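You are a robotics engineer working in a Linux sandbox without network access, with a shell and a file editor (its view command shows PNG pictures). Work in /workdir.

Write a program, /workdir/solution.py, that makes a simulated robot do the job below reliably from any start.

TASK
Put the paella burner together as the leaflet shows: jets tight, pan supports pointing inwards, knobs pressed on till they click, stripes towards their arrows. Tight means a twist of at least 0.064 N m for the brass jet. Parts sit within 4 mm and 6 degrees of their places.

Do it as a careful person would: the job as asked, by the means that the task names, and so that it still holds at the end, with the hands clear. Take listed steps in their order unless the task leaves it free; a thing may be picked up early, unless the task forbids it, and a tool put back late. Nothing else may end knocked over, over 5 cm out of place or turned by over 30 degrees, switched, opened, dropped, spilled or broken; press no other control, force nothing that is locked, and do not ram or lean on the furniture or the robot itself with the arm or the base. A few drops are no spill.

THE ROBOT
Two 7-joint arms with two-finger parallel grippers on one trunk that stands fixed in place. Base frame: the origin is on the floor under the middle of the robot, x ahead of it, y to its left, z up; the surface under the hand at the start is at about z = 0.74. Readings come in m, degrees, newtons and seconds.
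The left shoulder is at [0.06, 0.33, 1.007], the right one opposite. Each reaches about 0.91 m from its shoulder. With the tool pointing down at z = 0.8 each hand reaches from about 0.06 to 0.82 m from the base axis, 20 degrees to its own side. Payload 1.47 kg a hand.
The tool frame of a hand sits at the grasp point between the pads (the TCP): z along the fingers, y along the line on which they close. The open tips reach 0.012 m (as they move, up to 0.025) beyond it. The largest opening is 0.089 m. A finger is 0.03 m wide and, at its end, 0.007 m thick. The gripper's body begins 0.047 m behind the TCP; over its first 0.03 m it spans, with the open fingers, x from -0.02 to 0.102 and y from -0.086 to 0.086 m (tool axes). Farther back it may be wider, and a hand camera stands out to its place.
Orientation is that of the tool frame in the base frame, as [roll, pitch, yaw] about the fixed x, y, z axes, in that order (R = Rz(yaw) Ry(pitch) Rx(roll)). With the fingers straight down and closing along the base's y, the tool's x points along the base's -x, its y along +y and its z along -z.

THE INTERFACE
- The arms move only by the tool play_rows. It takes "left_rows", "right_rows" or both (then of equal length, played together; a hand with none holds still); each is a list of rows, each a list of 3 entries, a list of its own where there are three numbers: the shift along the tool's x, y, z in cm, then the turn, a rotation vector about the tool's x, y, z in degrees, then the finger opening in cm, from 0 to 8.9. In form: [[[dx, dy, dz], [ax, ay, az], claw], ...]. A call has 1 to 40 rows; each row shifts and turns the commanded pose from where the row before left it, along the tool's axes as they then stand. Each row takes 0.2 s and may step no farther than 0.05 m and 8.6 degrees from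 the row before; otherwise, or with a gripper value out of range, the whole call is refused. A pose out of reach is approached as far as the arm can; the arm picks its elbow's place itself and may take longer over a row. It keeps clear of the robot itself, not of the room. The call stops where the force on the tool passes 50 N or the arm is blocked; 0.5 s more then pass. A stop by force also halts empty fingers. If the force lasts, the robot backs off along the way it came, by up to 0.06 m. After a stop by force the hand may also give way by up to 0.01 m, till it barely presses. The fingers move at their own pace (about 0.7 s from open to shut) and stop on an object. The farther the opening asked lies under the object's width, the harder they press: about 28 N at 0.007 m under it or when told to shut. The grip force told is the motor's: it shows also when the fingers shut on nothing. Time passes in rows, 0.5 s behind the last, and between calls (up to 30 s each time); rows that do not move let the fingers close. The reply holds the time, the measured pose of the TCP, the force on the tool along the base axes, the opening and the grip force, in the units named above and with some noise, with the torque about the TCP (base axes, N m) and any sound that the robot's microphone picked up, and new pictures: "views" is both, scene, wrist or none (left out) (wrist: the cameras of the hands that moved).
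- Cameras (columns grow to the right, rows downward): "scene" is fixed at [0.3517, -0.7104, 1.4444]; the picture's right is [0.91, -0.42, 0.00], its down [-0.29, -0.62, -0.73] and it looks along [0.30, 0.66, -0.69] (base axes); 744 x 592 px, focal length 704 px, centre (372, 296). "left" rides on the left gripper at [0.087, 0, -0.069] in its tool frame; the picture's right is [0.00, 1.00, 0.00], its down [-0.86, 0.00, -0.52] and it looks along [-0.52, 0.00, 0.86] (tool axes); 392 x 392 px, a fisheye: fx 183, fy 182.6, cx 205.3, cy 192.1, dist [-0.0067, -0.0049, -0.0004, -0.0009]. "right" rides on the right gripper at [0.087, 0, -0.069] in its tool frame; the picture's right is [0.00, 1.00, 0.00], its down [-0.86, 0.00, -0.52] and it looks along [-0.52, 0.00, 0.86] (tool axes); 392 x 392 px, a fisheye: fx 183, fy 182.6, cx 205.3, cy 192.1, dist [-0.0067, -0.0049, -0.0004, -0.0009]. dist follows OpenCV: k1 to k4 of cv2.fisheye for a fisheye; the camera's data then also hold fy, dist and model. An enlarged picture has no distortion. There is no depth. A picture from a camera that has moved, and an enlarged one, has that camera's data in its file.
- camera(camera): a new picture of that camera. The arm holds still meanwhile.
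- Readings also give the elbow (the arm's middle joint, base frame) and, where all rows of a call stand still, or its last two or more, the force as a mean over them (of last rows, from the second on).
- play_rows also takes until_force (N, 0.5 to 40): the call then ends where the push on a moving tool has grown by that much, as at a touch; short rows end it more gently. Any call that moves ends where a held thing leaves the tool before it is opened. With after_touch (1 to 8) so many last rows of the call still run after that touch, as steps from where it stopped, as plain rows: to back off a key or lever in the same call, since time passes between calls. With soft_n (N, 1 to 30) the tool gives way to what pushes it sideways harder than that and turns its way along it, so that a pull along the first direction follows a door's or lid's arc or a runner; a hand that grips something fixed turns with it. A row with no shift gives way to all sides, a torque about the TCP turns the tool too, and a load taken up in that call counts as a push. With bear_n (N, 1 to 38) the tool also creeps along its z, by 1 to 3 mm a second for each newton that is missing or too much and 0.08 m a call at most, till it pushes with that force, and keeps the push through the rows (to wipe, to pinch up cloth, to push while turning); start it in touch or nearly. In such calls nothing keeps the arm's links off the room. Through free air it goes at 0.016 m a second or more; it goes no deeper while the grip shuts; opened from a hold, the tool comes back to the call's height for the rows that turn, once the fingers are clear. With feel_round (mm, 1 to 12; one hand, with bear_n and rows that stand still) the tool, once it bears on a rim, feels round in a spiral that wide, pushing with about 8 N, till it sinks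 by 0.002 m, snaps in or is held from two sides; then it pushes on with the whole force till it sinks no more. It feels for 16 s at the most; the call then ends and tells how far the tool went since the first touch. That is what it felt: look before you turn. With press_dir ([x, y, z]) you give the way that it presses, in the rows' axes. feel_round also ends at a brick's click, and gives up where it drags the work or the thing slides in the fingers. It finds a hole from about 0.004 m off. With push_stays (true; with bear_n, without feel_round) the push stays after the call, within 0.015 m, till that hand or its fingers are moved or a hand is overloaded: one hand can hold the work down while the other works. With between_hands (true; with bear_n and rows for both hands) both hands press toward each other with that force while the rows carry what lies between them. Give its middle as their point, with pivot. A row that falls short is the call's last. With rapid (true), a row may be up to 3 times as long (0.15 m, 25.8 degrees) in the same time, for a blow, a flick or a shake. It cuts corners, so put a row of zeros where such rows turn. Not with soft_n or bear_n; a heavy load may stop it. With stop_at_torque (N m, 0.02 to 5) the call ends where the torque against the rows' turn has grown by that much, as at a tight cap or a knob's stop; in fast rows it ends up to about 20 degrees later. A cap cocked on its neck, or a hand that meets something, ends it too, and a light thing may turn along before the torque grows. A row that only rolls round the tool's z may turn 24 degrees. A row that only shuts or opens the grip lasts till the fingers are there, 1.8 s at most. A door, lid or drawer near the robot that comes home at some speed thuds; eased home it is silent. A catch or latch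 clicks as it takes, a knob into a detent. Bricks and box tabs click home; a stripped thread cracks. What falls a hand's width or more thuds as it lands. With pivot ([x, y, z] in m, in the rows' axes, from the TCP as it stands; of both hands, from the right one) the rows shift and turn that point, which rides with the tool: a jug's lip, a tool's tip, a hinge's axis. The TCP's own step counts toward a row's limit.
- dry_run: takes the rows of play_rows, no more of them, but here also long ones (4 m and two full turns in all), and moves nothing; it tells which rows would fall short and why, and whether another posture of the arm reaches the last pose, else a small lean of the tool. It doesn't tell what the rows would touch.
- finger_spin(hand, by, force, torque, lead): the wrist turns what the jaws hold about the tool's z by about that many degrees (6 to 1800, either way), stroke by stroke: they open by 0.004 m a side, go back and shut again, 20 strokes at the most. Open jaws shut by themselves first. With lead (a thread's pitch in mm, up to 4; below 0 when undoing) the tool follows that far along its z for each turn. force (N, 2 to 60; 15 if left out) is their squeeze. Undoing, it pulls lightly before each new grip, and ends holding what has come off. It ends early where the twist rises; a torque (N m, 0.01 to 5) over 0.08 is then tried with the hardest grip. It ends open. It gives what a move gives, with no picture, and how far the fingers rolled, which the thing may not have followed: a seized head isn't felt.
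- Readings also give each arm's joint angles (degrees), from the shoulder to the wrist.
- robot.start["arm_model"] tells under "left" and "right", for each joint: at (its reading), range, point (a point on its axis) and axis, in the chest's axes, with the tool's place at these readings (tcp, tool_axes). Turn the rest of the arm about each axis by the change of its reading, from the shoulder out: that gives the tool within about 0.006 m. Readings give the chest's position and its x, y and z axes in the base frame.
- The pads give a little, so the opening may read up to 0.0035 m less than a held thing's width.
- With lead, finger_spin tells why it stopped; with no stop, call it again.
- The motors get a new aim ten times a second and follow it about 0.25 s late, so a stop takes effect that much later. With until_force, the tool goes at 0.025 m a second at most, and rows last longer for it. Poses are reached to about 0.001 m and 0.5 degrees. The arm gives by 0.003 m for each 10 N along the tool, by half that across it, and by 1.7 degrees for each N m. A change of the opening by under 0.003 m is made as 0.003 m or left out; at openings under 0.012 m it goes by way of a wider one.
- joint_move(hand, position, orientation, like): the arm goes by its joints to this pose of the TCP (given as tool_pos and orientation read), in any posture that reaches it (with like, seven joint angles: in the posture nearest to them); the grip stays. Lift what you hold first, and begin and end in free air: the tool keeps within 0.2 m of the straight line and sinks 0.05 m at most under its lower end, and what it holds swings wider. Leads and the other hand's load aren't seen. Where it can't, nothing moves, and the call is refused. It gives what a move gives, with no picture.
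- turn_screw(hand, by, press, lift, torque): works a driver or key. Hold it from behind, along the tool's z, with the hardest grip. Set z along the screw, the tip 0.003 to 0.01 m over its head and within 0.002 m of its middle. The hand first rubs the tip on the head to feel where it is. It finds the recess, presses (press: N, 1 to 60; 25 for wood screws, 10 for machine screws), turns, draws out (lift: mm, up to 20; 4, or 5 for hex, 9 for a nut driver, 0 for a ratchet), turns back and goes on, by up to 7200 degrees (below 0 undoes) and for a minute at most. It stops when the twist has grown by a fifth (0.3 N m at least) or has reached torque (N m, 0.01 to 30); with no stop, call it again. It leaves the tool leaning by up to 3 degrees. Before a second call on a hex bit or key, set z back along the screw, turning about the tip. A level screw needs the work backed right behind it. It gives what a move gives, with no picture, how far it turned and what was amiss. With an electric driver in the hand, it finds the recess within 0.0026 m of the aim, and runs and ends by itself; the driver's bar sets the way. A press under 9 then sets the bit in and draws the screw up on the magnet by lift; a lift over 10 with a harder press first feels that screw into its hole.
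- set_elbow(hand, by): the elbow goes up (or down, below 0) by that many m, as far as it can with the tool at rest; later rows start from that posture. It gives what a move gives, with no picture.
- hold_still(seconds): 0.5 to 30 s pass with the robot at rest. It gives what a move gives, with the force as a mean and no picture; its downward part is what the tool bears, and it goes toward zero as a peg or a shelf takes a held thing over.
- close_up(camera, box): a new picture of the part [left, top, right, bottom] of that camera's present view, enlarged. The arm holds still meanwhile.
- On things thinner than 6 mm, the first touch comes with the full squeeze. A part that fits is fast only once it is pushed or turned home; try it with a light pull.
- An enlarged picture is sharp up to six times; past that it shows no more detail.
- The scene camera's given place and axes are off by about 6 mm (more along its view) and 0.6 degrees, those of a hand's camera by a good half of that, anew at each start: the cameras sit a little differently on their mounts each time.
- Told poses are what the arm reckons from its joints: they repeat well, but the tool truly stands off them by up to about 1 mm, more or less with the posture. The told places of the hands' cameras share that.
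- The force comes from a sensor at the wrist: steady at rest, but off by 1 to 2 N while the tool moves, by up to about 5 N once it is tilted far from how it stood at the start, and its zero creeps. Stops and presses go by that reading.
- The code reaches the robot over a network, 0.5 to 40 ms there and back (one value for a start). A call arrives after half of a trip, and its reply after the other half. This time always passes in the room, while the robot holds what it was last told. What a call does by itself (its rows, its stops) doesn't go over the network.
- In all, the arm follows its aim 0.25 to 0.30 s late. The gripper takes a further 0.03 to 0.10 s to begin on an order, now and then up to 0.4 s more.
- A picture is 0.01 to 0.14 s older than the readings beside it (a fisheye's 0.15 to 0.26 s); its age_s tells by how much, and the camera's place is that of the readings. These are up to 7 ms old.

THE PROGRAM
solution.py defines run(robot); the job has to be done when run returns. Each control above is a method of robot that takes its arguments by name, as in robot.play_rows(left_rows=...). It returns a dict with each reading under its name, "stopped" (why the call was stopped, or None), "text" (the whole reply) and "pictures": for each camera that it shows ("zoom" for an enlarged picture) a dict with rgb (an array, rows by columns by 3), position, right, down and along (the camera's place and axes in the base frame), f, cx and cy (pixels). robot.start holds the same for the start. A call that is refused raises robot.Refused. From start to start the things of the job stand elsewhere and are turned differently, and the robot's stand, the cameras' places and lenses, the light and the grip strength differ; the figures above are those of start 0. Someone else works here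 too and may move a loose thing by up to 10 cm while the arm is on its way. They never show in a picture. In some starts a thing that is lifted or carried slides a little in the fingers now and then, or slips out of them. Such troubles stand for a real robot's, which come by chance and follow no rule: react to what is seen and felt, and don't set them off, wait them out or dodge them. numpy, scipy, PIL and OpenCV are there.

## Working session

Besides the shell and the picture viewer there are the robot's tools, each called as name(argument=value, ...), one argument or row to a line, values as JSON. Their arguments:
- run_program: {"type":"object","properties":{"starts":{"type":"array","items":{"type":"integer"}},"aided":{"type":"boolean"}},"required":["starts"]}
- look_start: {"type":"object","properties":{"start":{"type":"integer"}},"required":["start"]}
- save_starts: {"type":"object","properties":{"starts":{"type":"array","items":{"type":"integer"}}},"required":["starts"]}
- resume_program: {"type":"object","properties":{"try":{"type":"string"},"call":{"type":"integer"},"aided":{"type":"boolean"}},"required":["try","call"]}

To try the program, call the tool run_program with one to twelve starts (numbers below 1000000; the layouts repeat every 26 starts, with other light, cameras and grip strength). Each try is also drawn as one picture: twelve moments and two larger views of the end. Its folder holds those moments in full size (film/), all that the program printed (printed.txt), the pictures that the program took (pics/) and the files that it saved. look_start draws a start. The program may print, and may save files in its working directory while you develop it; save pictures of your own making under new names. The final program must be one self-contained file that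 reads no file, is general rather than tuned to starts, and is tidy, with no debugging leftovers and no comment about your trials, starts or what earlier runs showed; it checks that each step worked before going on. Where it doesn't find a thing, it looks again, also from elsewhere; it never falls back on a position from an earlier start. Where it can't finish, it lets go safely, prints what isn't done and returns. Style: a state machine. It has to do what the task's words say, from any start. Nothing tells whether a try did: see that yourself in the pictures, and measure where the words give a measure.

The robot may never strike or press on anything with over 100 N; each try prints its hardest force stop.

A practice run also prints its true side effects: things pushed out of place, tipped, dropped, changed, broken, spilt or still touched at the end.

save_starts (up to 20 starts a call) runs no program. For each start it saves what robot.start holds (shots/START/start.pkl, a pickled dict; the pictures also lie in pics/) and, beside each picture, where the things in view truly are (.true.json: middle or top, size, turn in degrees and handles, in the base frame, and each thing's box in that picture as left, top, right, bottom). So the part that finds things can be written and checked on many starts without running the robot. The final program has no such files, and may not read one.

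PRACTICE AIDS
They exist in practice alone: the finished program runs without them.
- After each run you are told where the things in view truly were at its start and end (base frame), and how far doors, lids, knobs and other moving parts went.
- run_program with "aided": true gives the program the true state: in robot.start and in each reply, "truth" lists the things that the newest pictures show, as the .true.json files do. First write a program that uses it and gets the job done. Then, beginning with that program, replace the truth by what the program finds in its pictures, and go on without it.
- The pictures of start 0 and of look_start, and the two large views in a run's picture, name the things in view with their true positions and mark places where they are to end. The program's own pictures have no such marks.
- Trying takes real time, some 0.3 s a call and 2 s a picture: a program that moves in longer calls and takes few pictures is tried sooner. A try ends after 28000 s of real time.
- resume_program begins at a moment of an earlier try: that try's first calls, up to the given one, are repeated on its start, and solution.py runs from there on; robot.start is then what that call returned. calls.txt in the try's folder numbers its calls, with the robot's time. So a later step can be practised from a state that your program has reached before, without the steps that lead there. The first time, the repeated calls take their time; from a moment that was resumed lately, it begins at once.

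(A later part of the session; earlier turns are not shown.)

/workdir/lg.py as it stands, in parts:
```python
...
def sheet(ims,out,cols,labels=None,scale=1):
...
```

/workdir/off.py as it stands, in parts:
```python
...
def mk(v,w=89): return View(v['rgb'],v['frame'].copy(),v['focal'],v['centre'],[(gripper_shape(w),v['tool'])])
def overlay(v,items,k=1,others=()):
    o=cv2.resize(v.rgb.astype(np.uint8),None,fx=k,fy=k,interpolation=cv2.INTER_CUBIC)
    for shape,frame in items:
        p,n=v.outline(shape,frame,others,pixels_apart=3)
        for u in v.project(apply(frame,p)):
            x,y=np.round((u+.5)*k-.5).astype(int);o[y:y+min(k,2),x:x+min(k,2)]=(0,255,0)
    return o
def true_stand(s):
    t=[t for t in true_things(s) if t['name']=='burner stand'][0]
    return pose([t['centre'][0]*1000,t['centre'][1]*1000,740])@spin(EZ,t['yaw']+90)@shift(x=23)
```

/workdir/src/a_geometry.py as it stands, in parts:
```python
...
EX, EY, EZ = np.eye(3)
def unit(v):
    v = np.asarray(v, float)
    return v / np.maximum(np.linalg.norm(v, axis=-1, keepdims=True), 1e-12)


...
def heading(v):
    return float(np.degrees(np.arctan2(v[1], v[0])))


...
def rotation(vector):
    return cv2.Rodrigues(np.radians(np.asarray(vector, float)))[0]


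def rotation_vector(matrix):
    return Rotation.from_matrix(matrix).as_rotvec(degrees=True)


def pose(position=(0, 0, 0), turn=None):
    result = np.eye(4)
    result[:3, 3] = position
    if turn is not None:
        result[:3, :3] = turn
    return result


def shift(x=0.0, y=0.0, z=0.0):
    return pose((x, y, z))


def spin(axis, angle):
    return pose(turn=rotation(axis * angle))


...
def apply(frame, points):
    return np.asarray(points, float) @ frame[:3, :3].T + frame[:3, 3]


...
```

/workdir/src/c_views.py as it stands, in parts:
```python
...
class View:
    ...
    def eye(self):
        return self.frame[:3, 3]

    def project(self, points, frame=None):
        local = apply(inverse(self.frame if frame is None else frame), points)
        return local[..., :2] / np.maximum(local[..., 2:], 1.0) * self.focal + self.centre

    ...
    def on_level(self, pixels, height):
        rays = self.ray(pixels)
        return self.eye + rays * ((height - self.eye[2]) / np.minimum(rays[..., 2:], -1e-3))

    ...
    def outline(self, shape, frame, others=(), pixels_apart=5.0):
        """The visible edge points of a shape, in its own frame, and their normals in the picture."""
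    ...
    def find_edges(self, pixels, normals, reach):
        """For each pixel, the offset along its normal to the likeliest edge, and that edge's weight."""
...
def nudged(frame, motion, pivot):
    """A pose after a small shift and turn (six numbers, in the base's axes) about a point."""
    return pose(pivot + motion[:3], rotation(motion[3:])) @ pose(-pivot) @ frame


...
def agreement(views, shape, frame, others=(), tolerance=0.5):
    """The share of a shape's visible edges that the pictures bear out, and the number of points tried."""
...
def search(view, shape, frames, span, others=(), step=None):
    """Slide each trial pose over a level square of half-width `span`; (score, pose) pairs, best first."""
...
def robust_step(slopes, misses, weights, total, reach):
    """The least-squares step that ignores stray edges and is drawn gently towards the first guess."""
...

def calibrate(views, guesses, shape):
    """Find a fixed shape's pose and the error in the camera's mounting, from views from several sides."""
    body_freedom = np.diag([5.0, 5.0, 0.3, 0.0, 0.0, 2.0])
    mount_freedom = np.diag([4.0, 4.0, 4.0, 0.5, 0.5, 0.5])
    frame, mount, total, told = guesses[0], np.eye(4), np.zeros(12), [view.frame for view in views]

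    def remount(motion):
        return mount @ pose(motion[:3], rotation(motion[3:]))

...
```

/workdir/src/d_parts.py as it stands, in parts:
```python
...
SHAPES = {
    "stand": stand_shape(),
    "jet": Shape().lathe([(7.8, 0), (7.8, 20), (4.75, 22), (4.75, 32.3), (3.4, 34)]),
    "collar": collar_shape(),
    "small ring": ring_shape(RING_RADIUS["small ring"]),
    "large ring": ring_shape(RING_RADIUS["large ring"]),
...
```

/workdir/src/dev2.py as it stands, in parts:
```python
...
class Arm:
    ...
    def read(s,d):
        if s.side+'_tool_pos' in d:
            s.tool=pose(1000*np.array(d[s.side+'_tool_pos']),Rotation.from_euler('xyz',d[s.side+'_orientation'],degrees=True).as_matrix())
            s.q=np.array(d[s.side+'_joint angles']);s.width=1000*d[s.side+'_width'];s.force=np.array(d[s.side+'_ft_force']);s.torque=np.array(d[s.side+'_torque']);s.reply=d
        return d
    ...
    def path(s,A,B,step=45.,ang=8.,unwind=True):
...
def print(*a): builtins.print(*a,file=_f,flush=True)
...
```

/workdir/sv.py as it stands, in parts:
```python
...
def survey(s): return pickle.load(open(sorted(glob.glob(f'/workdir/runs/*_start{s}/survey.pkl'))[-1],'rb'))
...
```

```bash
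cd /workdir; cat src/e_arm.py src/z_rec.py /tmp/e.py off.py sv.py truth.py lg.py show.sh
```

```text
# ----------------------------------------------------------------------------------------------
# The arms.
# ----------------------------------------------------------------------------------------------

WIDE_OPEN = 88.0
CLEAR_LEVEL = TABLE_LEVEL + 115.0       # what stays above this level passes over everything in the kit
UPPER_ARM, FOREARM, WRIST_OFFSET, HAND_LENGTH = 351.1, 297.7, 76.0, 247.0
FULL_STRETCH, FULL_TWIST = 640.0, 145.0


class Blocked(Exception):
    """A move through free air did not get to its end."""


class Arm:
    """One arm with its gripper and camera. Its poses are in a frame that both arms share."""

    def __init__(self, robot, side):
        self.robot, self.side, self.sign = robot, side, 1 if side == "left" else -1
        self.shoulder = 1000 * np.array(robot.start["chest position"]) + (60.0, 330.0 * self.sign, 0.0)
        self.lens = robot.start["pictures"][side]
        self.mount = np.eye(4)          # from the camera's told pose to its true one
        self.bias = np.zeros(3)         # from what this arm reckons to the shared frame
        self.opening = WIDE_OPEN        # as ordered; `width` is as measured
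        self.reply = robot.start

    # Readings

    @property
    def tool(self):
        turn = Rotation.from_euler("xyz", self.reply[self.side + "_orientation"], degrees=True).as_matrix()
        return pose(1000 * np.array(self.reply[self.side + "_tool_pos"]) + self.bias, turn)

    @property
    def width(self):
        return 1000 * self.reply[self.side + "_width"]

    # Reach

    def bearing(self, position):
        return heading(position - self.shoulder)

    def strain(self, tools):
        """For many tool poses, with the elbow up: the stretch to the wrist, and its twist and sideways bend."""
        along, camera = tools[:, :3, 2], tools[:, :3, 0]
        hub = tools[:, :3, 3] - HAND_LENGTH * along - self.shoulder
        level = unit(np.cross(EZ, hub))
        out = unit(np.cross(along, level))
        for _ in range(4):
            wrist = hub - WRIST_OFFSET * out
            stretch = np.linalg.norm(wrist, axis=1, keepdims=True)
            cosine = (UPPER_ARM ** 2 + stretch ** 2 - FOREARM ** 2) / (2 * UPPER_ARM * stretch)
            dip = np.arccos(cosine.clip(-1, 1)) + np.radians(12.7)
            forearm = unit(wrist) * np.cos(dip) - np.cross(unit(wrist), level) * np.sin(dip)
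            hinge = np.cross(forearm, along)
            hinge = unit(hinge * np.sign((hinge * level).sum(1, keepdims=True)) + 0.3 * level)
            out = unit(np.cross(along, hinge))
        twist = np.degrees(np.arctan2((np.cross(camera, out) * along).sum(1), (out * camera).sum(1)))
        return stretch[:, 0], twist, np.degrees(np.arccos((hinge * level).sum(1).clip(-1, 1)))

    def reaches(self, tools):
        stretch, twist, _ = self.strain(tools)
        return (stretch < FULL_STRETCH) & (np.abs(twist) < FULL_TWIST)

    # Moves

    def play(self, poses, **options):
        """Run through poses, one a row, until the robot stops the call."""
        steps = [inverse(a) @ b for a, b in zip([self.tool, *poses], poses)]
        rows = [[(step[:3, 3] / 10).tolist(), rotation_vector(step[:3, :3]).tolist(), self.opening / 10]
                for step in steps]
        for first in range(0, len(rows), 40):
            self.reply = self.robot.play_rows(**{self.side + "_rows": rows[first:first + 40]}, **options)
            if self.reply["stopped"]:
                break
        return self.reply["stopped"]

    def leg(self, start, goal, pace=45.0, unwind=False):
        """Poses along a straight line, eased in and out. `unwind` turns the way that spares the last joint."""
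        (lean, head), (goal_lean, goal_head) = split_turn(start[:3, :3]), split_turn(goal[:3, :3])
        turn = wrap(goal_head - head)
        if unwind:
            bearing, goal_bearing = self.bearing(start[:3, 3]), self.bearing(goal[:3, 3])
            twist = self.sign * self.reply[self.side + "_joint angles"][6]
            wanted = wrap(goal_head - goal_bearing) - twist + goal_bearing - bearing
            turn += 360 * round((wanted - turn) / 360)
        way = goal[:3, 3] - start[:3, 3]
        rows = max(np.linalg.norm(way) / pace, (np.linalg.norm(goal_lean - lean) + abs(turn)) / 8.4)
        shares = np.cumsum([0.4] + [1.0] * int(np.ceil(rows - 0.8)) + [0.4])
        return [pose(start[:3, 3] + k * way, join_turn(lean + k * (goal_lean - lean), head + k * turn))
                for k in shares / shares[-1]]

    def move(self, *legs):
        poses = [step for leg in legs for step in leg]
        stopped = self.play(poses + poses[-1:] * 2)
        if stopped or np.linalg.norm(self.tool[:3, 3] - poses[-1][:3, 3]) > 6.0:
            raise Blocked(f"the {self.side} arm did not get where it was sent: {stopped or 'it fell short'}")

    def go(self, goal, pace=45.0):
        self.move(self.leg(self.tool, goal, pace))

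    def travel(self, goal, load=np.zeros((0, 3))):
        """Go to a pose by way of the free air above the kit. `load` outlines what is held, in the tool frame."""
        start, body = self.tool, np.vstack([gripper_shape(round(self.opening), True).corners, load])
        across = self.leg(start, goal, unwind=True)
        level = CLEAR_LEVEL - min((body @ step[2, :3]).min() for step in [start, *across])
        above_start, above_goal = (shift(z=max(0.0, level - end[2, 3])) @ end for end in (start, goal))
        legs = [(start, above_start), (above_start, above_goal, 45.0, True), (above_goal, goal)]
        self.move(*(self.leg(*leg) for leg in legs if not np.allclose(leg[0], leg[1], atol=1e-3)))

    def grip(self, opening):
        self.opening = float(opening)
        self.play([self.tool])

    # Pictures

    def look(self, point, radius):
        """An enlarged picture of a ball round a point."""
        camera = self.tool @ CAMERA
        x, y, z = (apply(inverse(camera), point) + radius * np.array([EX, -EX, EY, -EY])).T
        off_axis = np.arctan2(np.hypot(x, y), z) / np.maximum(np.hypot(x, y), 1e-6)
        pixels = np.c_[x, y] * off_axis[:, None] * self.lens["f"] + (self.lens["cx"], self.lens["cy"])
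        size = self.lens["rgb"].shape[0]
        box = np.r_[pixels.min(0).clip(0, size - 20), pixels.max(0).clip(20, size)]
        picture = self.robot.close_up(camera=self.side, box=box.round().tolist())["pictures"]["zoom"]
        axes = Rotation.from_matrix(np.c_[picture["right"], picture["down"], picture["along"]]).as_matrix()
        frame = pose(1000 * np.asarray(picture["position"]) + self.bias, axes) @ self.mount
        return View(picture["rgb"], frame, picture["f"], (picture["cx"] - 0.5, picture["cy"] - 0.5),
                    [(gripper_shape(round(self.width)), self.tool)])

    def overview(self, x, y):
        """A picture from high above a place, looking straight down."""
        self.opening = WIDE_OPEN
        tool = pointing_down((0, 0, 0), 0.0, 12.0)
        self.travel(pose((x, y, TABLE_LEVEL + 350.0) - apply(tool, CAMERA[:3, 3])) @ tool)
        return stitch([self.look((x + dx, y + dy, TABLE_LEVEL), 125.0) for dx in (-105, 105) for dy in (-105, 105)])

    def viewpoint(self, point, side_angle, distance=180.0):
        """A pose in reach that looks at a point, with the camera turned so far from the arm's line; or None."""
        bearing = self.bearing(point)
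        for lean in (0.0, 12.0, 24.0, 36.0):
            turn = join_turn(toward(bearing - 90.0) * lean, bearing + side_angle)
            tool = pose(point - turn @ (CAMERA[:3, 3] + distance * unit((-0.4, 0.0, 0.9))), turn)
            if self.reaches(np.array([tool, shift(z=40.0) @ tool])).all():
                return tool
        return None

    def park(self):
        """Wait high at the arm's own side, in a plain posture with the elbow up."""
        goal = pointing_down(self.shoulder + (330.0, 70.0 * self.sign, 0.0), 0.0)
        if np.linalg.norm(self.tool[:3, 3] - goal[:3, 3]) > 10.0:
            self.travel(goal)
        if abs(self.reply[self.side + "_joint angles"][2]) > 25.0:
            with contextlib.suppress(self.robot.Refused):
                self.reply = self.robot.joint_move(
                    hand=self.side, position=((goal[:3, 3] - self.bias) / 1000).tolist(),
                    orientation=[180.0, 0.0, 0.0], like=[-12.0, -27.0, 0.0, 136.0, 0.0, 71.0, -12.0])

import pickle,builtins,time as _time,traceback
np.set_printoptions(precision=2,suppress=True,linewidth=170)
_f=open('log.txt','w')
def log(*a): builtins.print(*a,file=_f,flush=True)
def _pack(d):
    d=dict(d)
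    if d.get('pictures'): d['pictures']={k:{**p,'rgb':cv2.imencode('.png',np.asarray(p['rgb']))[1]} for k,p in d['pictures'].items()}
    return d
class Recorder:
    def __init__(s,robot):
        s._r=robot;s.start=robot.start;s.Refused=robot.Refused;s._o=open('calls.pkl','wb');pickle.dump(('start',{},_pack(robot.start)),s._o);s.n=0
    def __getattr__(s,name):
        def call(**k):
            try: d=getattr(s._r,name)(**k)
            except s._r.Refused as e:
                pickle.dump((name,k,str(e)),s._o);log('REFUSED',name,e);raise
            s.n+=1;pickle.dump((name,k,_pack(d)),s._o);s._o.flush()
            side=k.get('hand') or ('left' if 'left_rows' in k else 'right' if 'right_rows' in k else None)
            if side and side+'_tool_pos' in d:
                ex=' | '.join(l for l in d['text'].split('\n') if not l.startswith(('time','left_','right_','chest','left joints','right joints')))
                ex=ex.replace("the commanded pose now lies on the row's line, as far along as the tool got",'').replace('the force on the tool changed by as much as was asked','TOUCH')
                log(f"  #{s.n} {d['time']:.0f}s {side[0]} {name[:4]}{len(k.get(side+'_rows',[]))}",{a:(np.round(b,2).tolist()) for a,b in k.items() if 'rows' not in a and a!='hand'} or '',
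                    (1000*np.array(d[side+'_tool_pos'])).round(1),'q',np.round(d[side+'_joint angles']).astype(int),f"w{1000*d[side+'_width']:.1f} f",d[side+'_ft_force'],ex)
            return d
        return call
def run(robot):
    robot=Recorder(robot);L,R=Arm(robot,'left'),Arm(robot,'right');out={}
    def keep(tag,v): out.setdefault(tag,[]).append(dict(rgb=v.rgb.round().astype(np.uint8),frame=v.frame,focal=v.focal,centre=v.centre,tool=v.blockers[0][1]))
    try:
        R.park();L.park()
        v=L.overview(600,50);keep('centre',v)
        t=[t for t in robot.start['truth'] if t['name']=='burner stand'] or [t for t in robot.camera(camera='left')['truth'] if t['name']=='burner stand']
        t=t[0];S=pose([t['centre'][0]*1000,t['centre'][1]*1000,740])@spin(EZ,t['yaw']+90)@shift(x=23)
        for a in (L,R):
            V=[];G=[]
            for ang,x,dist in ((-115,-105,190),(-40,-70,220),(20,-110,160),(115,-105,190)):
                P=apply(S,[x,0,25]);a.travel(a.viewpoint(P,ang,dist));v=a.look(P,85);V.append(v);keep('cal'+a.side,v)
                G.append(search(v,SHAPES['stand'],[S@spin(EZ,d) for d in (-1,0,1)],9,step=.75)[0][1])
            F,a.mount=calibrate(V,G,SHAPES['stand'])
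            log('cal',F[:3,3]-S[:3,3],heading(F[:3,0])-heading(S[:3,0]),a.mount[:3,3],rotation_vector(a.mount[:3,:3]),[round(agreement([v],SHAPES['stand'],F)[0],2) for v in V])
            out['S'+a.side]=F;out['mount'+a.side]=a.mount
            if a is R: a.bias=out['Sleft'][:3,3]-F[:3,3]
            for dx in (-80,50): keep(a.side,a.overview(min(S[0,3]+dx,785),S[1,3]+a.sign*325))
            out['truth'+a.side]=robot.camera(camera=a.side)['truth']
            a.park()
    finally: pickle.dump(out,open('survey.pkl','wb'))
import glob,time,sys,json
for f in sorted(glob.glob('/workdir/src/[a-y]_*.py')): exec(compile(open(f).read(),f,'exec'))
from sv import survey
from lg import sheet
from truth import things as true_things
np.set_printoptions(precision=2,suppress=True,linewidth=170)
def mk(v,w=89): return View(v['rgb'],v['frame'].copy(),v['focal'],v['centre'],[(gripper_shape(w),v['tool'])])
def overlay(v,items,k=1,others=()):
    o=cv2.resize(v.rgb.astype(np.uint8),None,fx=k,fy=k,interpolation=cv2.INTER_CUBIC)
    for shape,frame in items:
        p,n=v.outline(shape,frame,others,pixels_apart=3)
        for u in v.project(apply(frame,p)):
            x,y=np.round((u+.5)*k-.5).astype(int);o[y:y+min(k,2),x:x+min(k,2)]=(0,255,0)
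    return o
def true_stand(s):
    t=[t for t in true_things(s) if t['name']=='burner stand'][0]
    return pose([t['centre'][0]*1000,t['centre'][1]*1000,740])@spin(EZ,t['yaw']+90)@shift(x=23)
import glob,pickle,sys,numpy as np
from lg import sheet
def survey(s): return pickle.load(open(sorted(glob.glob(f'/workdir/runs/*_start{s}/survey.pkl'))[-1],'rb'))
if __name__=='__main__':
    ims=[];lab=[]
    for s in sys.argv[3:]:
        d=survey(s)
        for k in ('centre','left','right'):
            for v in d[k]: ims.append(v['rgb']);lab.append(f'{s} {k}')
    sheet(ims,'v/a.png',int(sys.argv[1]),lab,float(sys.argv[2]))
import json,numpy as np
def things(s):
    th={}
    for c in ('scene','left','right'):
        for t in json.load(open(f'/workdir/shots/{s%26}/pics/000_{c}.true.json'))['things']:
            th[(t['name'],tuple(t['centre']))]=t
    return list(th.values())
import pickle,sys,numpy as np,cv2
def load(run): 
    import glob
    return pickle.load(open(glob.glob(f'runs/{int(run):03d}_*/log.pkl')[0],'rb'))
def sheet(ims,out,cols,labels=None,scale=1):
    ims=[cv2.resize(i,None,fx=scale,fy=scale,interpolation=cv2.INTER_CUBIC if scale>1 else cv2.INTER_AREA) if scale!=1 else i for i in ims]
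    h=max(i.shape[0] for i in ims);w=max(i.shape[1] for i in ims);rows=(len(ims)+cols-1)//cols
    W=np.zeros((h*rows,w*cols,3),np.uint8)
    for k,i in enumerate(ims):
        i=i.copy()
        if i.ndim==2: i=np.dstack([i]*3)
        if labels is not None: cv2.putText(i,str(labels[k]),(3,14),0,0.5,(255,0,255),1)
        W[(k//cols)*h:(k//cols)*h+i.shape[0],(k%cols)*w:(k%cols)*w+i.shape[1]]=i
    cv2.imwrite(out,W[:,:,::-1])
if __name__=='__main__':
    L=load(sys.argv[1]);idx=[int(a) for a in sys.argv[4:]] or range(len(L))
    sheet([L[i]['pic']['rgb'] for i in idx],'v/a.png',int(sys.argv[2]),[f"{i} {L[i]['tag']}" for i in idx],float(sys.argv[3]))
#!/bin/bash
d=$(ls -d runs/* | tail -1); date; grep -v " go p.*w88" $d/log.txt | sed 's/  */ /g; s/\[ /[/g; s/ \]/]/g' | cut -c1-${1:-330}; tail -1 $d/calls.txt
```

```bash
cd /workdir; python - <<'E'
from sv import *
ims=[];lab=[]
for s in range(26):
    d=survey(s)
    for k in ('left','right'):
        ims.append(d[k][0]['rgb']);lab.append(f'{s} {k}')
sheet(ims[:24],'v/a.png',6,lab[:24],0.48)
sheet(ims[24:],'v/b.png',7,lab[24:],0.42)
E
python - <<'E'
import sys; sys.path.insert(0,'/workdir')
from sv import *
d=survey(3)
for t in d['truthleft']: print({k:v for k,v in t.items() if k!='box'})
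E
```

```text
{'name': 'burner stand', 'centre': [0.613, 0.122, 0.768], 'size': [0.27, 0.316, 0.057], 'yaw': -89.0, 'tilt': 0, 'foot_top_z': [0.74, 0.797]}
{'name': 'air collar', 'centre': [0.446, 0.56, 0.762], 'size': [0.024, 0.024, 0.024], 'yaw': -142.0, 'tilt': 0, 'foot_top_z': [0.75, 0.774]}
{'name': 'large burner ring', 'centre': [0.611, 0.428, 0.759], 'size': [0.208, 0.208, 0.025], 'yaw': -18.0, 'tilt': 0, 'foot_top_z': [0.746, 0.772]}
{'name': 'air collar', 'centre': [0.427, 0.385, 0.762], 'size': [0.024, 0.024, 0.024], 'yaw': 34.0, 'tilt': 0, 'foot_top_z': [0.75, 0.774]}
{'name': 'small burner ring', 'centre': [0.658, 0.487, 0.777], 'size': [0.116, 0.116, 0.025], 'yaw': -61.0, 'tilt': 17, 'foot_top_z': [0.742, 0.811]}
{'name': 'pan support', 'centre': [0.691, -0.123, 0.788], 'size': [0.064, 0.01, 0.076], 'yaw': -91.0, 'tilt': 1, 'foot_top_z': [0.749, 0.826]}
{'name': 'pan support', 'centre': [0.621, -0.122, 0.788], 'size': [0.064, 0.01, 0.076], 'yaw': -91.0, 'tilt': 1, 'foot_top_z': [0.749, 0.826]}
{'name': 'pan support', 'centre': [0.688, -0.243, 0.788], 'size': [0.064, 0.01, 0.076], 'yaw': -91.0, 'tilt': 1, 'foot_top_z': [0.749, 0.826]}
{'name': 'pan support', 'centre': [0.618, -0.242, 0.788], 'size': [0.064, 0.01, 0.076], 'yaw': -91.0, 'tilt': 1, 'foot_top_z': [0.749, 0.826]}
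{'name': 'brass jet', 'centre': [0.439, -0.221, 0.758], 'size': [0.016, 0.016, 0.034], 'yaw': 28.0, 'tilt': 90, 'foot_top_z': [0.75, 0.766]}
{'name': 'gas knob', 'centre': [0.563, -0.185, 0.762], 'size': [0.03, 0.03, 0.024], 'yaw': -97.0, 'tilt': 0, 'foot_top_z': [0.75, 0.774]}
{'name': 'brass jet', 'centre': [0.424, -0.177, 0.758], 'size': [0.016, 0.016, 0.034], 'yaw': -163.0, 'tilt': 90, 'foot_top_z': [0.75, 0.766]}
{'name': 'gas knob', 'centre': [0.525, -0.238, 0.762], 'size': [0.03, 0.03, 0.024], 'yaw': -174.0, 'tilt': 0, 'foot_top_z': [0.75, 0.774]}
{'name': 'ring board', 'centre': [0.57, 0.441, 0.745], 'size': [0.27, 0.32, 0.01], 'yaw': -84.0, 'tilt': 0, 'foot_top_z': [0.74, 0.75]}
{'name': 'support board', 'centre': [0.575, -0.176, 0.76], 'size': [0.27, 0.32, 0.04], 'yaw': -91.0, 'tilt': 0, 'foot_top_z': [0.74, 0.78]}
```

View /workdir/v/a.png

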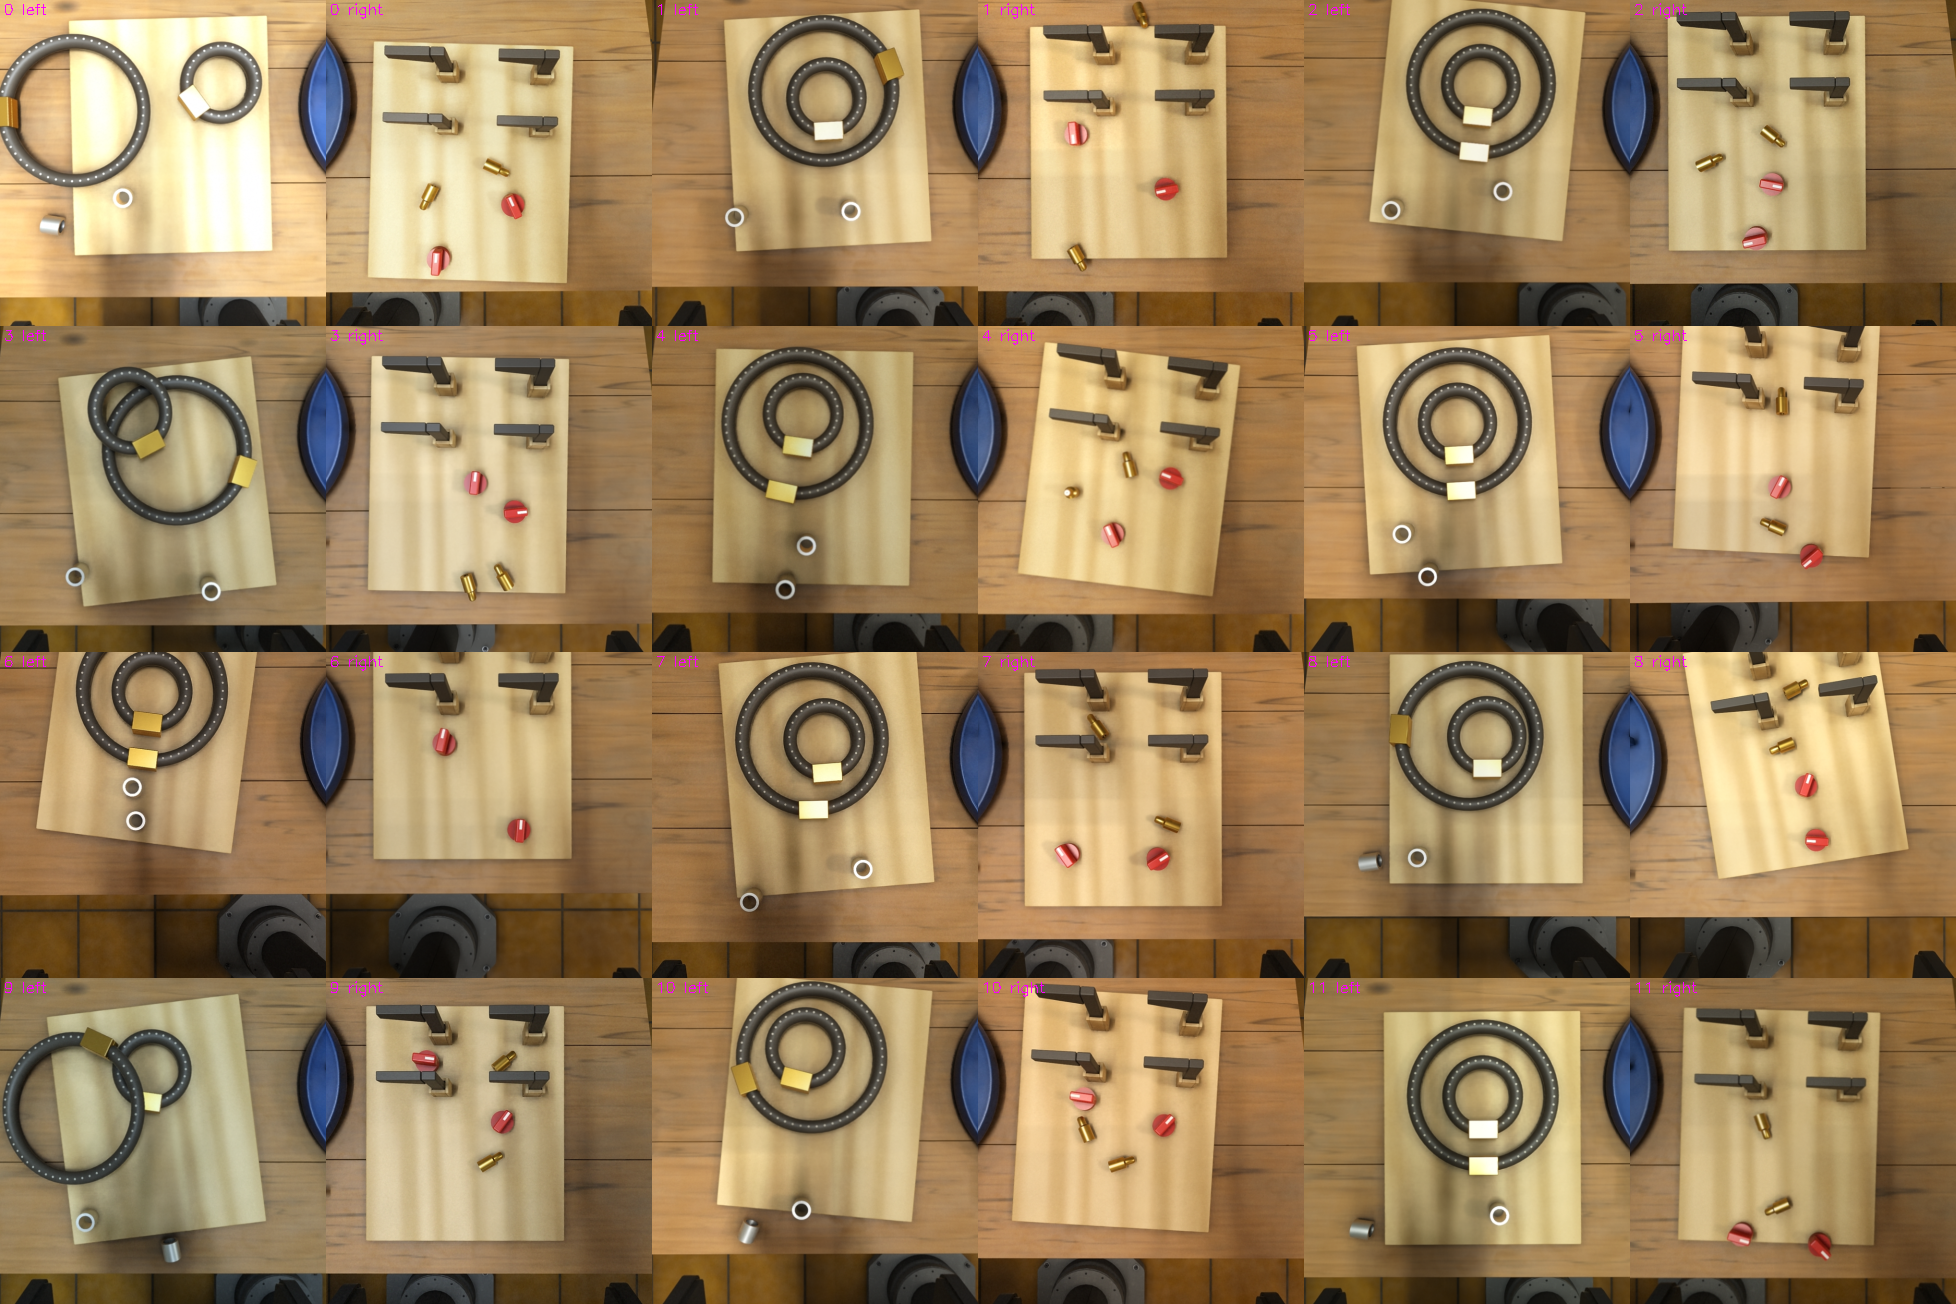

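View /workdir/v/b.png

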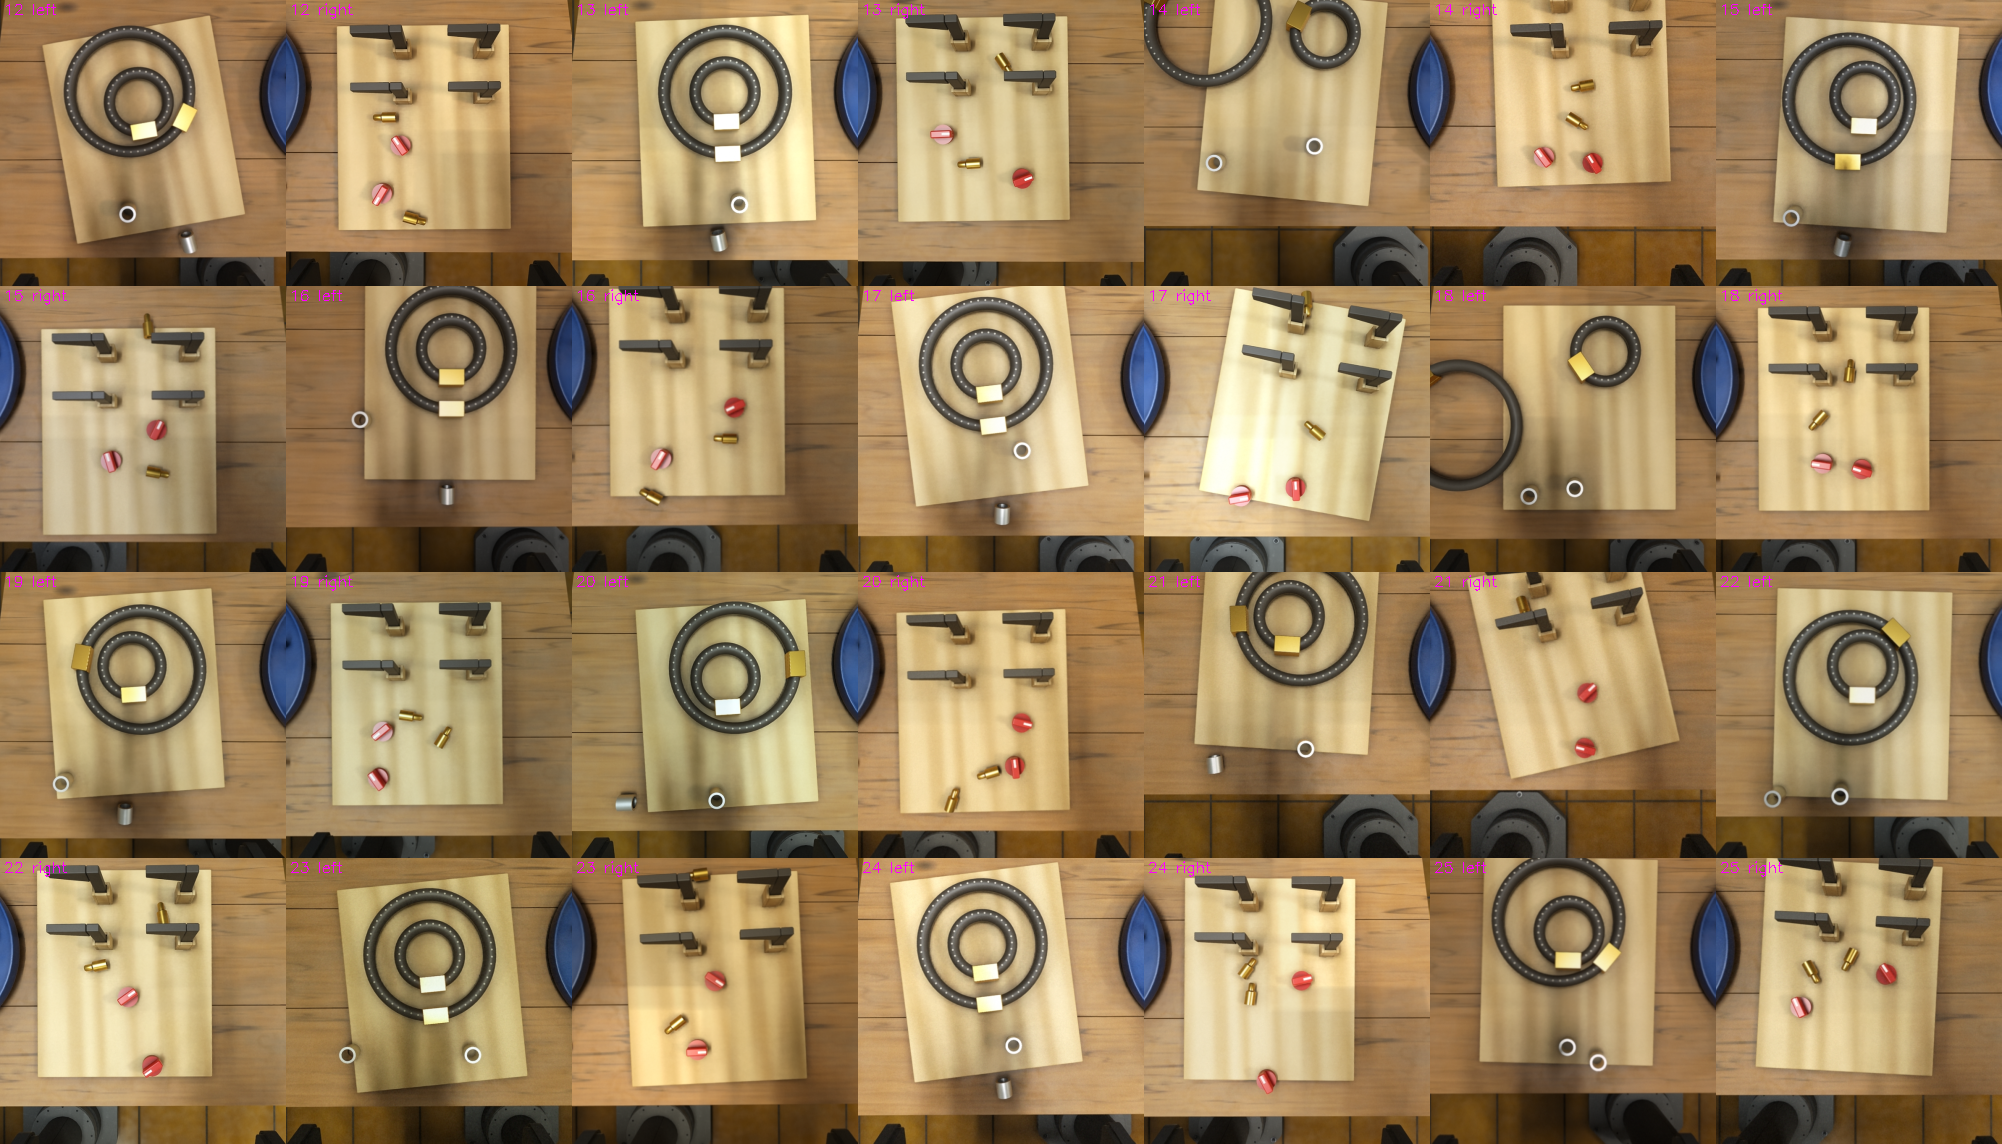

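```bash
cd /workdir; cat > /tmp/t1.py <<'E'
import sys; sys.path.insert(0,'/workdir')
from off import *
def cal2(views,frame,shape,rounds=2):
    told=[v.frame for v in views];mount=np.eye(4)
    for span in (14,4,2)[:rounds]:
        G=[]
        for v in views:
            mid=v.on_level(v.centre,765)
            ups=[pose(unit(v.eye-mid)*d) for d in ((-10,-5,0,5,10) if span>10 else (-3,0,3))]
            G.append(search(v,shape,[u@frame for u in ups],span,step=span/14)[0][1])
        frame,m=calibrate(views,G,shape);mount=mount@m
    return frame,mount
for s in map(int,sys.argv[1:]):
    d=survey(s);S=true_stand(s)
    for side in('left','right'):
        V=[mk(v) for v in d['cal'+side]]
        t=time.time()
        F,m=cal2(V,S@shift(2,-2)@spin(EZ,.7),SHAPES['stand'],3)
        print(s,side[0],F[:3,3]-S[:3,3],round(heading(F[:3,0])-heading(S[:3,0]),2),m[:3,3],rotation_vector(m[:3,:3]),[round(agreement([v],SHAPES['stand'],F)[0],2) for v in V],round(time.time()-t,1))
E
(python /tmp/t1.py $(seq 0 12) > /tmp/o1 &  python /tmp/t1.py $(seq 13 25) > /tmp/o2; wait); sleep 1; cat /tmp/o1 /tmp/o2 | sed 's/  */ /g'
```

```text
0 l [0.84 0.61 0.01] 0.23 [ 2.99 -4.13 0.01] [-0.03 0.09 -0.01] [0.8, 0.76, 0.89, 0.8] 1.9
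0 r [-1.28 1.06 4.27] 0.48 [-3. 3.63 0.74] [ 0.27 0.12 -0.18] [0.83, 0.89, 0.87, 0.82] 1.8
1 l [ 0.01 1.35 -4.26] 0.5 [-1.76 -1.08 1.26] [-0.04 -0.55 -0.4 ] [0.81, 0.8, 0.91, 0.79] 1.9
1 r [-0.07 -2.13 -4.26] 0.08 [ 0.3 -5.82 -1.45] [-0.06 -0.35 -0.04] [0.8, 0.86, 0.85, 0.8] 1.8
2 l [ 0.32 0.01 -4.27] 0.26 [-0.92 -6. -2.75] [ 0. -0.28 0.13] [0.81, 0.75, 0.9, 0.83] 1.9
2 r [-1.03 0.67 -0.03] 0.66 [ 0.45 -4.23 -1.53] [-0.03 0.46 -0.46] [0.79, 0.89, 0.84, 0.78] 1.9
3 l [-1.07 0.93 -4.29] 0.32 [ 0.56 -1.56 -1.73] [ 0.02 0.54 -0.05] [0.73, 0.77, 0.91, 0.79] 2.0
3 r [0.33 0.14 0.01] 0.26 [ 0.09 -0.1 1.59] [-0.45 0.11 0.24] [0.82, 0.87, 0.87, 0.75] 1.9
4 l [ 0.02 0.17 -0. ] -0.09 [3.11 2.85 0.75] [ 0.38 -0.31 0.16] [0.77, 0.77, 0.89, 0.75] 1.9
4 r [ 1.12 -0.5 -0.01] 0.21 [ 1.97 1.48 -0.97] [ 0.23 0.28 -0.12] [0.78, 0.84, 0.84, 0.73] 1.9
5 l [ 1.07 -0.93 -8.54] 0.21 [ 3.19 -2.01 -0.44] [ 0.54 -0.26 -0.01] [0.81, 0.77, 0.89, 0.8] 1.8
5 r [-0.47 0.25 -0.01] 0.92 [-1.06 -0.98 -1.96] [ 0.01 0.2 -0.07] [0.82, 0.89, 0.85, 0.83] 1.8
6 l [-0.63 0.95 0. ] 0.14 [-1.33 -3.97 -1.5 ] [-0.21 -0.11 -0.43] [0.81, 0.83, 0.93, 0.84] 2.1
6 r [ 0.31 -1.14 4.26] -0.18 [-1.24 -0.2 -3.11] [ 0.15 -0.13 0.08] [0.83, 0.86, 0.86, 0.83] 1.9
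7 l [-0.2 0.56 0.08] -0.14 [ 4.29 -0.56 1.2 ] [0.2 0.19 0.42] [0.83, 0.82, 0.9, 0.74] 1.9
7 r [ 1.01 -0.33 -0.01] 0.21 [-1.04 3.95 1.01] [ 0.37 0.18 -0.26] [0.81, 0.89, 0.85, 0.81] 1.9
8 l [ 0.27 -0.67 -4.29] -0.57 [ 2.93 -2.89 -2.47] [ 0.23 -0.31 0.13] [0.81, 0.8, 0.89, 0.75] 1.9
8 r [-1.38 1.03 -8.56] 0.32 [-5.41 -3.62 -4.72] [ 0.01 0.18 -0.44] [0.82, 0.84, 0.83, 0.81] 1.9
9 l [ 0.4 0.26 -4.29] -0.25 [-0.38 -1.28 -2.22] [0.07 0.16 0.28] [0.82, 0.8, 0.89, 0.83] 2.0
9 r [-0.12 -2.5 -0.07] -0.13 [1.2 1.94 0.44] [ 0.42 -0. -0.09] [0.78, 0.88, 0.87, 0.83] 1.9
10 l [ 0.71 1.88 -4.26] 0.36 [-2.02 0.94 2.64] [-0.35 0.04 0.09] [0.77, 0.77, 0.91, 0.81] 2.1
10 r [-0.96 -0.45 -0.02] -0.07 [ 1.06 -2.01 -2.68] [-0.07 -0.23 0.34] [0.76, 0.91, 0.88, 0.8] 1.9
11 l [ 0.08 -0.17 -0. ] -0.1 [ 1.31 -1.83 -1.29] [-0.12 0.16 -0.55] [0.81, 0.8, 0.9, 0.81] 1.9
11 r [ 1.8 0.03 -0.01] -0.22 [-1.41 0.81 -1.43] [ 0.16 0.23 -0.46] [0.78, 0.84, 0.84, 0.77] 1.9
12 l [ 0.04 0.83 -0.02] -0.16 [ 1.52 -2.54 -4.98] [ 0.28 -0.12 -0.06] [0.79, 0.77, 0.9, 0.78] 1.9
12 r [-1.08 -1.88 0. ] -0.47 [2.31 3.64 2.74] [-0.18 -0.18 -0.24] [0.78, 0.93, 0.86, 0.79] 2.0
13 l [0.66 2.41 4.26] 0.3 [ 0.16 0.58 -2.05] [0.3 0.28 0.1 ] [0.83, 0.78, 0.91, 0.8] 1.9
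13 r [ 0.41 -0.19 -0.01] 0.3 [ 0.95 -2.64 -2.54] [-0.04 0.47 -0.46] [0.84, 0.9, 0.87, 0.85] 1.9
14 l [ 0.34 -0.49 -0. ] -0.1 [-1.31 -1.88 -2.18] [ 0.38 0.23 -0.7 ] [0.81, 0.79, 0.93, 0.39] 2.0
14 r [ 1.38 1.44 -0.02] -0.52 [2.85 0.8 1.33] [-0.36 -0.24 0.27] [0.75, 0.9, 0.81, 0.78] 1.9
15 l [1.14 0.71 0.02] 0.35 [-0.46 0.74 3.81] [-0.43 0.07 -0.2 ] [0.79, 0.79, 0.92, 0.81] 2.0
15 r [-0.95 -0.46 4.26] 0.26 [-0.36 5.79 1. ] [ 0.11 0.15 -0.4 ] [0.77, 0.87, 0.83, 0.76] 2.0
16 l [ 0.68 -1.22 -4.27] 0.48 [ 1.22 -2.54 1.36] [-0.28 -0.64 0.23] [0.81, 0.76, 0.91, 0.81] 2.0
16 r [-1.3 2.36 -0.05] 0.92 [0.5 2.84 3.96] [-0.02 0.11 -0.15] [0.74, 0.81, 0.82, 0.77] 2.0
17 l [-0.82 1.56 4.27] -0.11 [ 0.28 0.22 -1.12] [-0.12 0.01 -0.34] [0.81, 0.79, 0.92, 0.8] 2.1
17 r [ 1.09 -1.38 4.15] -0.77 [-0.35 1.69 -1.45] [ 0.45 -0.04 0.36] [0.41, 0.84, 0.85, 0.75] 1.9
18 l [-0.99 0.01 -0. ] 0.15 [ 0.63 1.61 -0.7 ] [-0.27 0.24 -0.09] [0.79, 0.77, 0.92, 0.8] 1.9
18 r [ 1.87 2.15 -4.17] 0.76 [-1.65 -3.26 -0.66] [-0.31 -0.02 -0.63] [0.76, 0.87, 0.86, 0.77] 1.9
19 l [ 0.14 -1.14 -4.29] -0.41 [ 0.47 -5.06 -5.12] [-0.15 -0.62 0.24] [0.81, 0.79, 0.91, 0.82] 2.1
19 r [-1.69 1.56 -4.27] 0.14 [-1.73 0.13 0.32] [-0. -0.19 -0.31] [0.8, 0.87, 0.86, 0.81] 2.0
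20 l [-0.15 1.16 -4.28] 0.6 [ 0.49 -1.46 1.08] [-0.39 -0.16 -0.02] [0.84, 0.8, 0.93, 0.85] 2.1
20 r [ 0.53 0.07 -7.77] 0.73 [ 1.12 -4.21 -1.35] [-0.42 0.13 -0.15] [0.73, 0.83, 0.67, 0.67] 2.0
21 l [-0.82 -0.52 4.28] -0.33 [-2.54 -3.24 -2.21] [-0.08 -0.14 -0.07] [0.8, 0.8, 0.87, 0.83] 2.0
21 r [ 0.12 -0.56 -0. ] -0.44 [1.3 7.39 3.23] [-0.29 -0.57 -0.05] [0.71, 0.74, 0.71, 0.68] 1.9
22 l [-0.88 1.47 4.27] -0.31 [0.88 4.03 2.04] [ 0.03 -0.02 -0.18] [0.77, 0.78, 0.89, 0.83] 2.0
22 r [ 1.03 -0.04 4.27] -0.45 [-1.92 1.34 0.03] [ 0.05 -0.14 0.36] [0.82, 0.91, 0.89, 0.8] 2.0
23 l [ 1.03 -0.14 -0.01] 0.38 [ 3.43 1.09 -1.56] [ 0.23 -0.09 0.11] [0.73, 0.8, 0.9, 0.81] 2.0
23 r [-1.41 -0.22 4.29] 0.46 [0.56 2.52 2.82] [-0.05 0.05 0.34] [0.72, 0.86, 0.85, 0.78] 1.9
24 l [-0.55 0.68 -4.28] 0.76 [-0.81 -1.3 -1.31] [0.17 0.19 0.05] [0.78, 0.78, 0.89, 0.79] 1.9
24 r [ 0.13 2.22 -4.27] 0.43 [ 2.4 -2.54 -1.17] [-0.02 -0.21 0.29] [0.81, 0.85, 0.87, 0.76] 1.9
25 l [0.81 0.24 4.27] 0.51 [ 2.24 -0.09 -1.07] [ 0.13 0.37 -0.19] [0.74, 0.76, 0.82, 0.78] 2.1
25 r [-1.73 0.53 4.32] 0.3 [-0.66 0.44 1.98] [-0.46 0.08 -0.25] [0.77, 0.87, 0.86, 0.76] 2.1
```

```bash
cd /workdir; python - <<'E'
import re
s=open('src/c_views.py').read()
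a=s.index('def calibrate(')
s=s[:a]+'''def calibrate(views, shape, frame):
    """Find a fixed shape's pose and the error in the camera's mounting, from views from several sides."""
    body_freedom = np.diag([5.0, 5.0, 0.1, 0.0, 0.0, 2.0])
    mount_freedom = np.diag([4.0, 4.0, 6.0, 0.5, 0.5, 0.5])
    mount, total, told = np.eye(4), np.zeros(12), [view.frame for view in views]

    def remount(motion):
        return mount @ pose(motion[:3], rotation(motion[3:]))

    for reach in (16.0, 6.0, 2.0, 1.2, 0.8, 0.6, 0.5):
        slopes, misses, weights = [], [], []
        for view, camera in zip(views, told):
            points, normals = view.outline(shape, frame)
            world, scale = apply(frame, points), view.scale(frame[:3, 3])
            pixels = view.project(world)
            if reach > 3:
                trials = [pose(view.frame[:3, 2] * reach * k) @ frame @ spin(EZ, reach * a)
                          for k in (-0.6, -0.3, 0, 0.3, 0.6) for a in (-0.08, 0, 0.08)]
                guess = search(view, shape, trials, reach, step=reach / 12)[0][1]
                found, weight = ((view.project(apply(guess, points)) - pixels) * normals).sum(1), np.ones(len(points))
            else:
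                found, weight = view.find_edges(pixels, normals, max(1.5, reach * scale))
            moved = [view.project(apply(nudged(frame, 0.01 * m, frame[:3, 3]), points)) for m in body_freedom]
            moved += [view.project(world, camera @ remount(0.01 * m)) for m in mount_freedom]
            slopes.append(np.stack([((m - pixels) * normals).sum(1) * 100 / scale for m in moved], 1))
            misses.append(found / scale)
            weights.append(weight)
        step = robust_step(np.vstack(slopes), np.concatenate(misses), np.concatenate(weights), total, reach)
        total += step
        frame, mount = nudged(frame, step[:6] @ body_freedom, frame[:3, 3]), remount(step[6:] @ mount_freedom)
        for view, camera in zip(views, told):
            view.frame = camera @ mount
    return frame, mount
'''
open('src/c_views.py','w').write(s)
E
cat > /tmp/t1.py <<'E'
import sys; sys.path.insert(0,'/workdir')
from off import *
import pickle
for s in map(int,sys.argv[1:]):
    d=survey(s);S=true_stand(s);o={}
    for side in('left','right'):
        V=[mk(v) for v in d['cal'+side]]
        t=time.time()
        F,m=calibrate(V,SHAPES['stand'],S@shift(4,-4)@spin(EZ,1.2))
        o[side]=F,m
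        ag=[round(agreement([v],SHAPES['stand'],F)[0],2) for v in V]
        if min(ag)<.73 or abs(m[:3,3]-d['mount'+side][:3,3]).max()>.3: print(s,side[0],F[:3,3]-S[:3,3],round(heading(F[:3,0])-heading(S[:3,0]),2),m[:3,3],d['mount'+side][:3,3],rotation_vector(m[:3,:3]),ag,round(time.time()-t,1))
        if s in(20,21) and side=='right': sheet([overlay(v,[(SHAPES['stand'],F)],1) for v in V],f'/tmp/c{s}.png',4)
    pickle.dump(o,open(f'/workdir/v/cal{s}.pkl','wb'))
E
(python /tmp/t1.py $(seq 0 12) > /tmp/o1 &  python /tmp/t1.py $(seq 13 25) > /tmp/o2; wait); sleep 1; cat /tmp/o1 /tmp/o2 | sed 's/  */ /g'; python -c "
import cv2,numpy as np
cv2.imwrite('/workdir/v/a.png',np.vstack([cv2.imread(f'/tmp/c{s}.png') for s in (20,21)]))"
```

```text
5 l [ 1.08 -0.79 -0. ] 0.3 [ 2.88 2.21 -7.74] [ 2.92 1.89 -6.83] [ 0.49 -0.17 -0.07] [0.84, 0.78, 0.88, 0.8] 2.7
8 r [-1.38 0.58 -0. ] 0.03 [ -5.26 0.7 -12.08] [-6.1 1.12 -2.72] [-0.01 0.11 -0.17] [0.8, 0.84, 0.85, 0.84] 2.8
14 l [ 0.34 -0.87 0. ] -0.32 [-1.26 -1.87 -2.18] [-1.25 -1.88 -2.17] [ 0.39 0.19 -0.48] [0.81, 0.79, 0.93, 0.39] 2.6
17 r [ 1.17 -0.63 -0. ] -0.41 [-0.9 -1.59 2.16] [-0.9 -1.58 2.15] [ 0.08 0.19 -0.01] [0.41, 0.88, 0.86, 0.75] 2.6
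20 r [-0.67 -0.99 -0.01] 0.51 [ 0.47 1.77 -8.18] [-0.23 1.38 -5.1 ] [ 0.03 0.21 -0.04] [0.75, 0.85, 0.83, 0.74] 2.5
21 r [ 0.13 -0.39 -0. ] -0.31 [0.97 7.14 3.22] [0.98 7.14 3.19] [-0.35 -0.46 -0.11] [0.7, 0.75, 0.69, 0.69] 2.7
23 r [-1.41 -0.04 0. ] 0.58 [0.63 0.33 6.51] [0.62 0.37 6.46] [-0.04 0.04 0.21] [0.7, 0.86, 0.85, 0.77] 2.3
```

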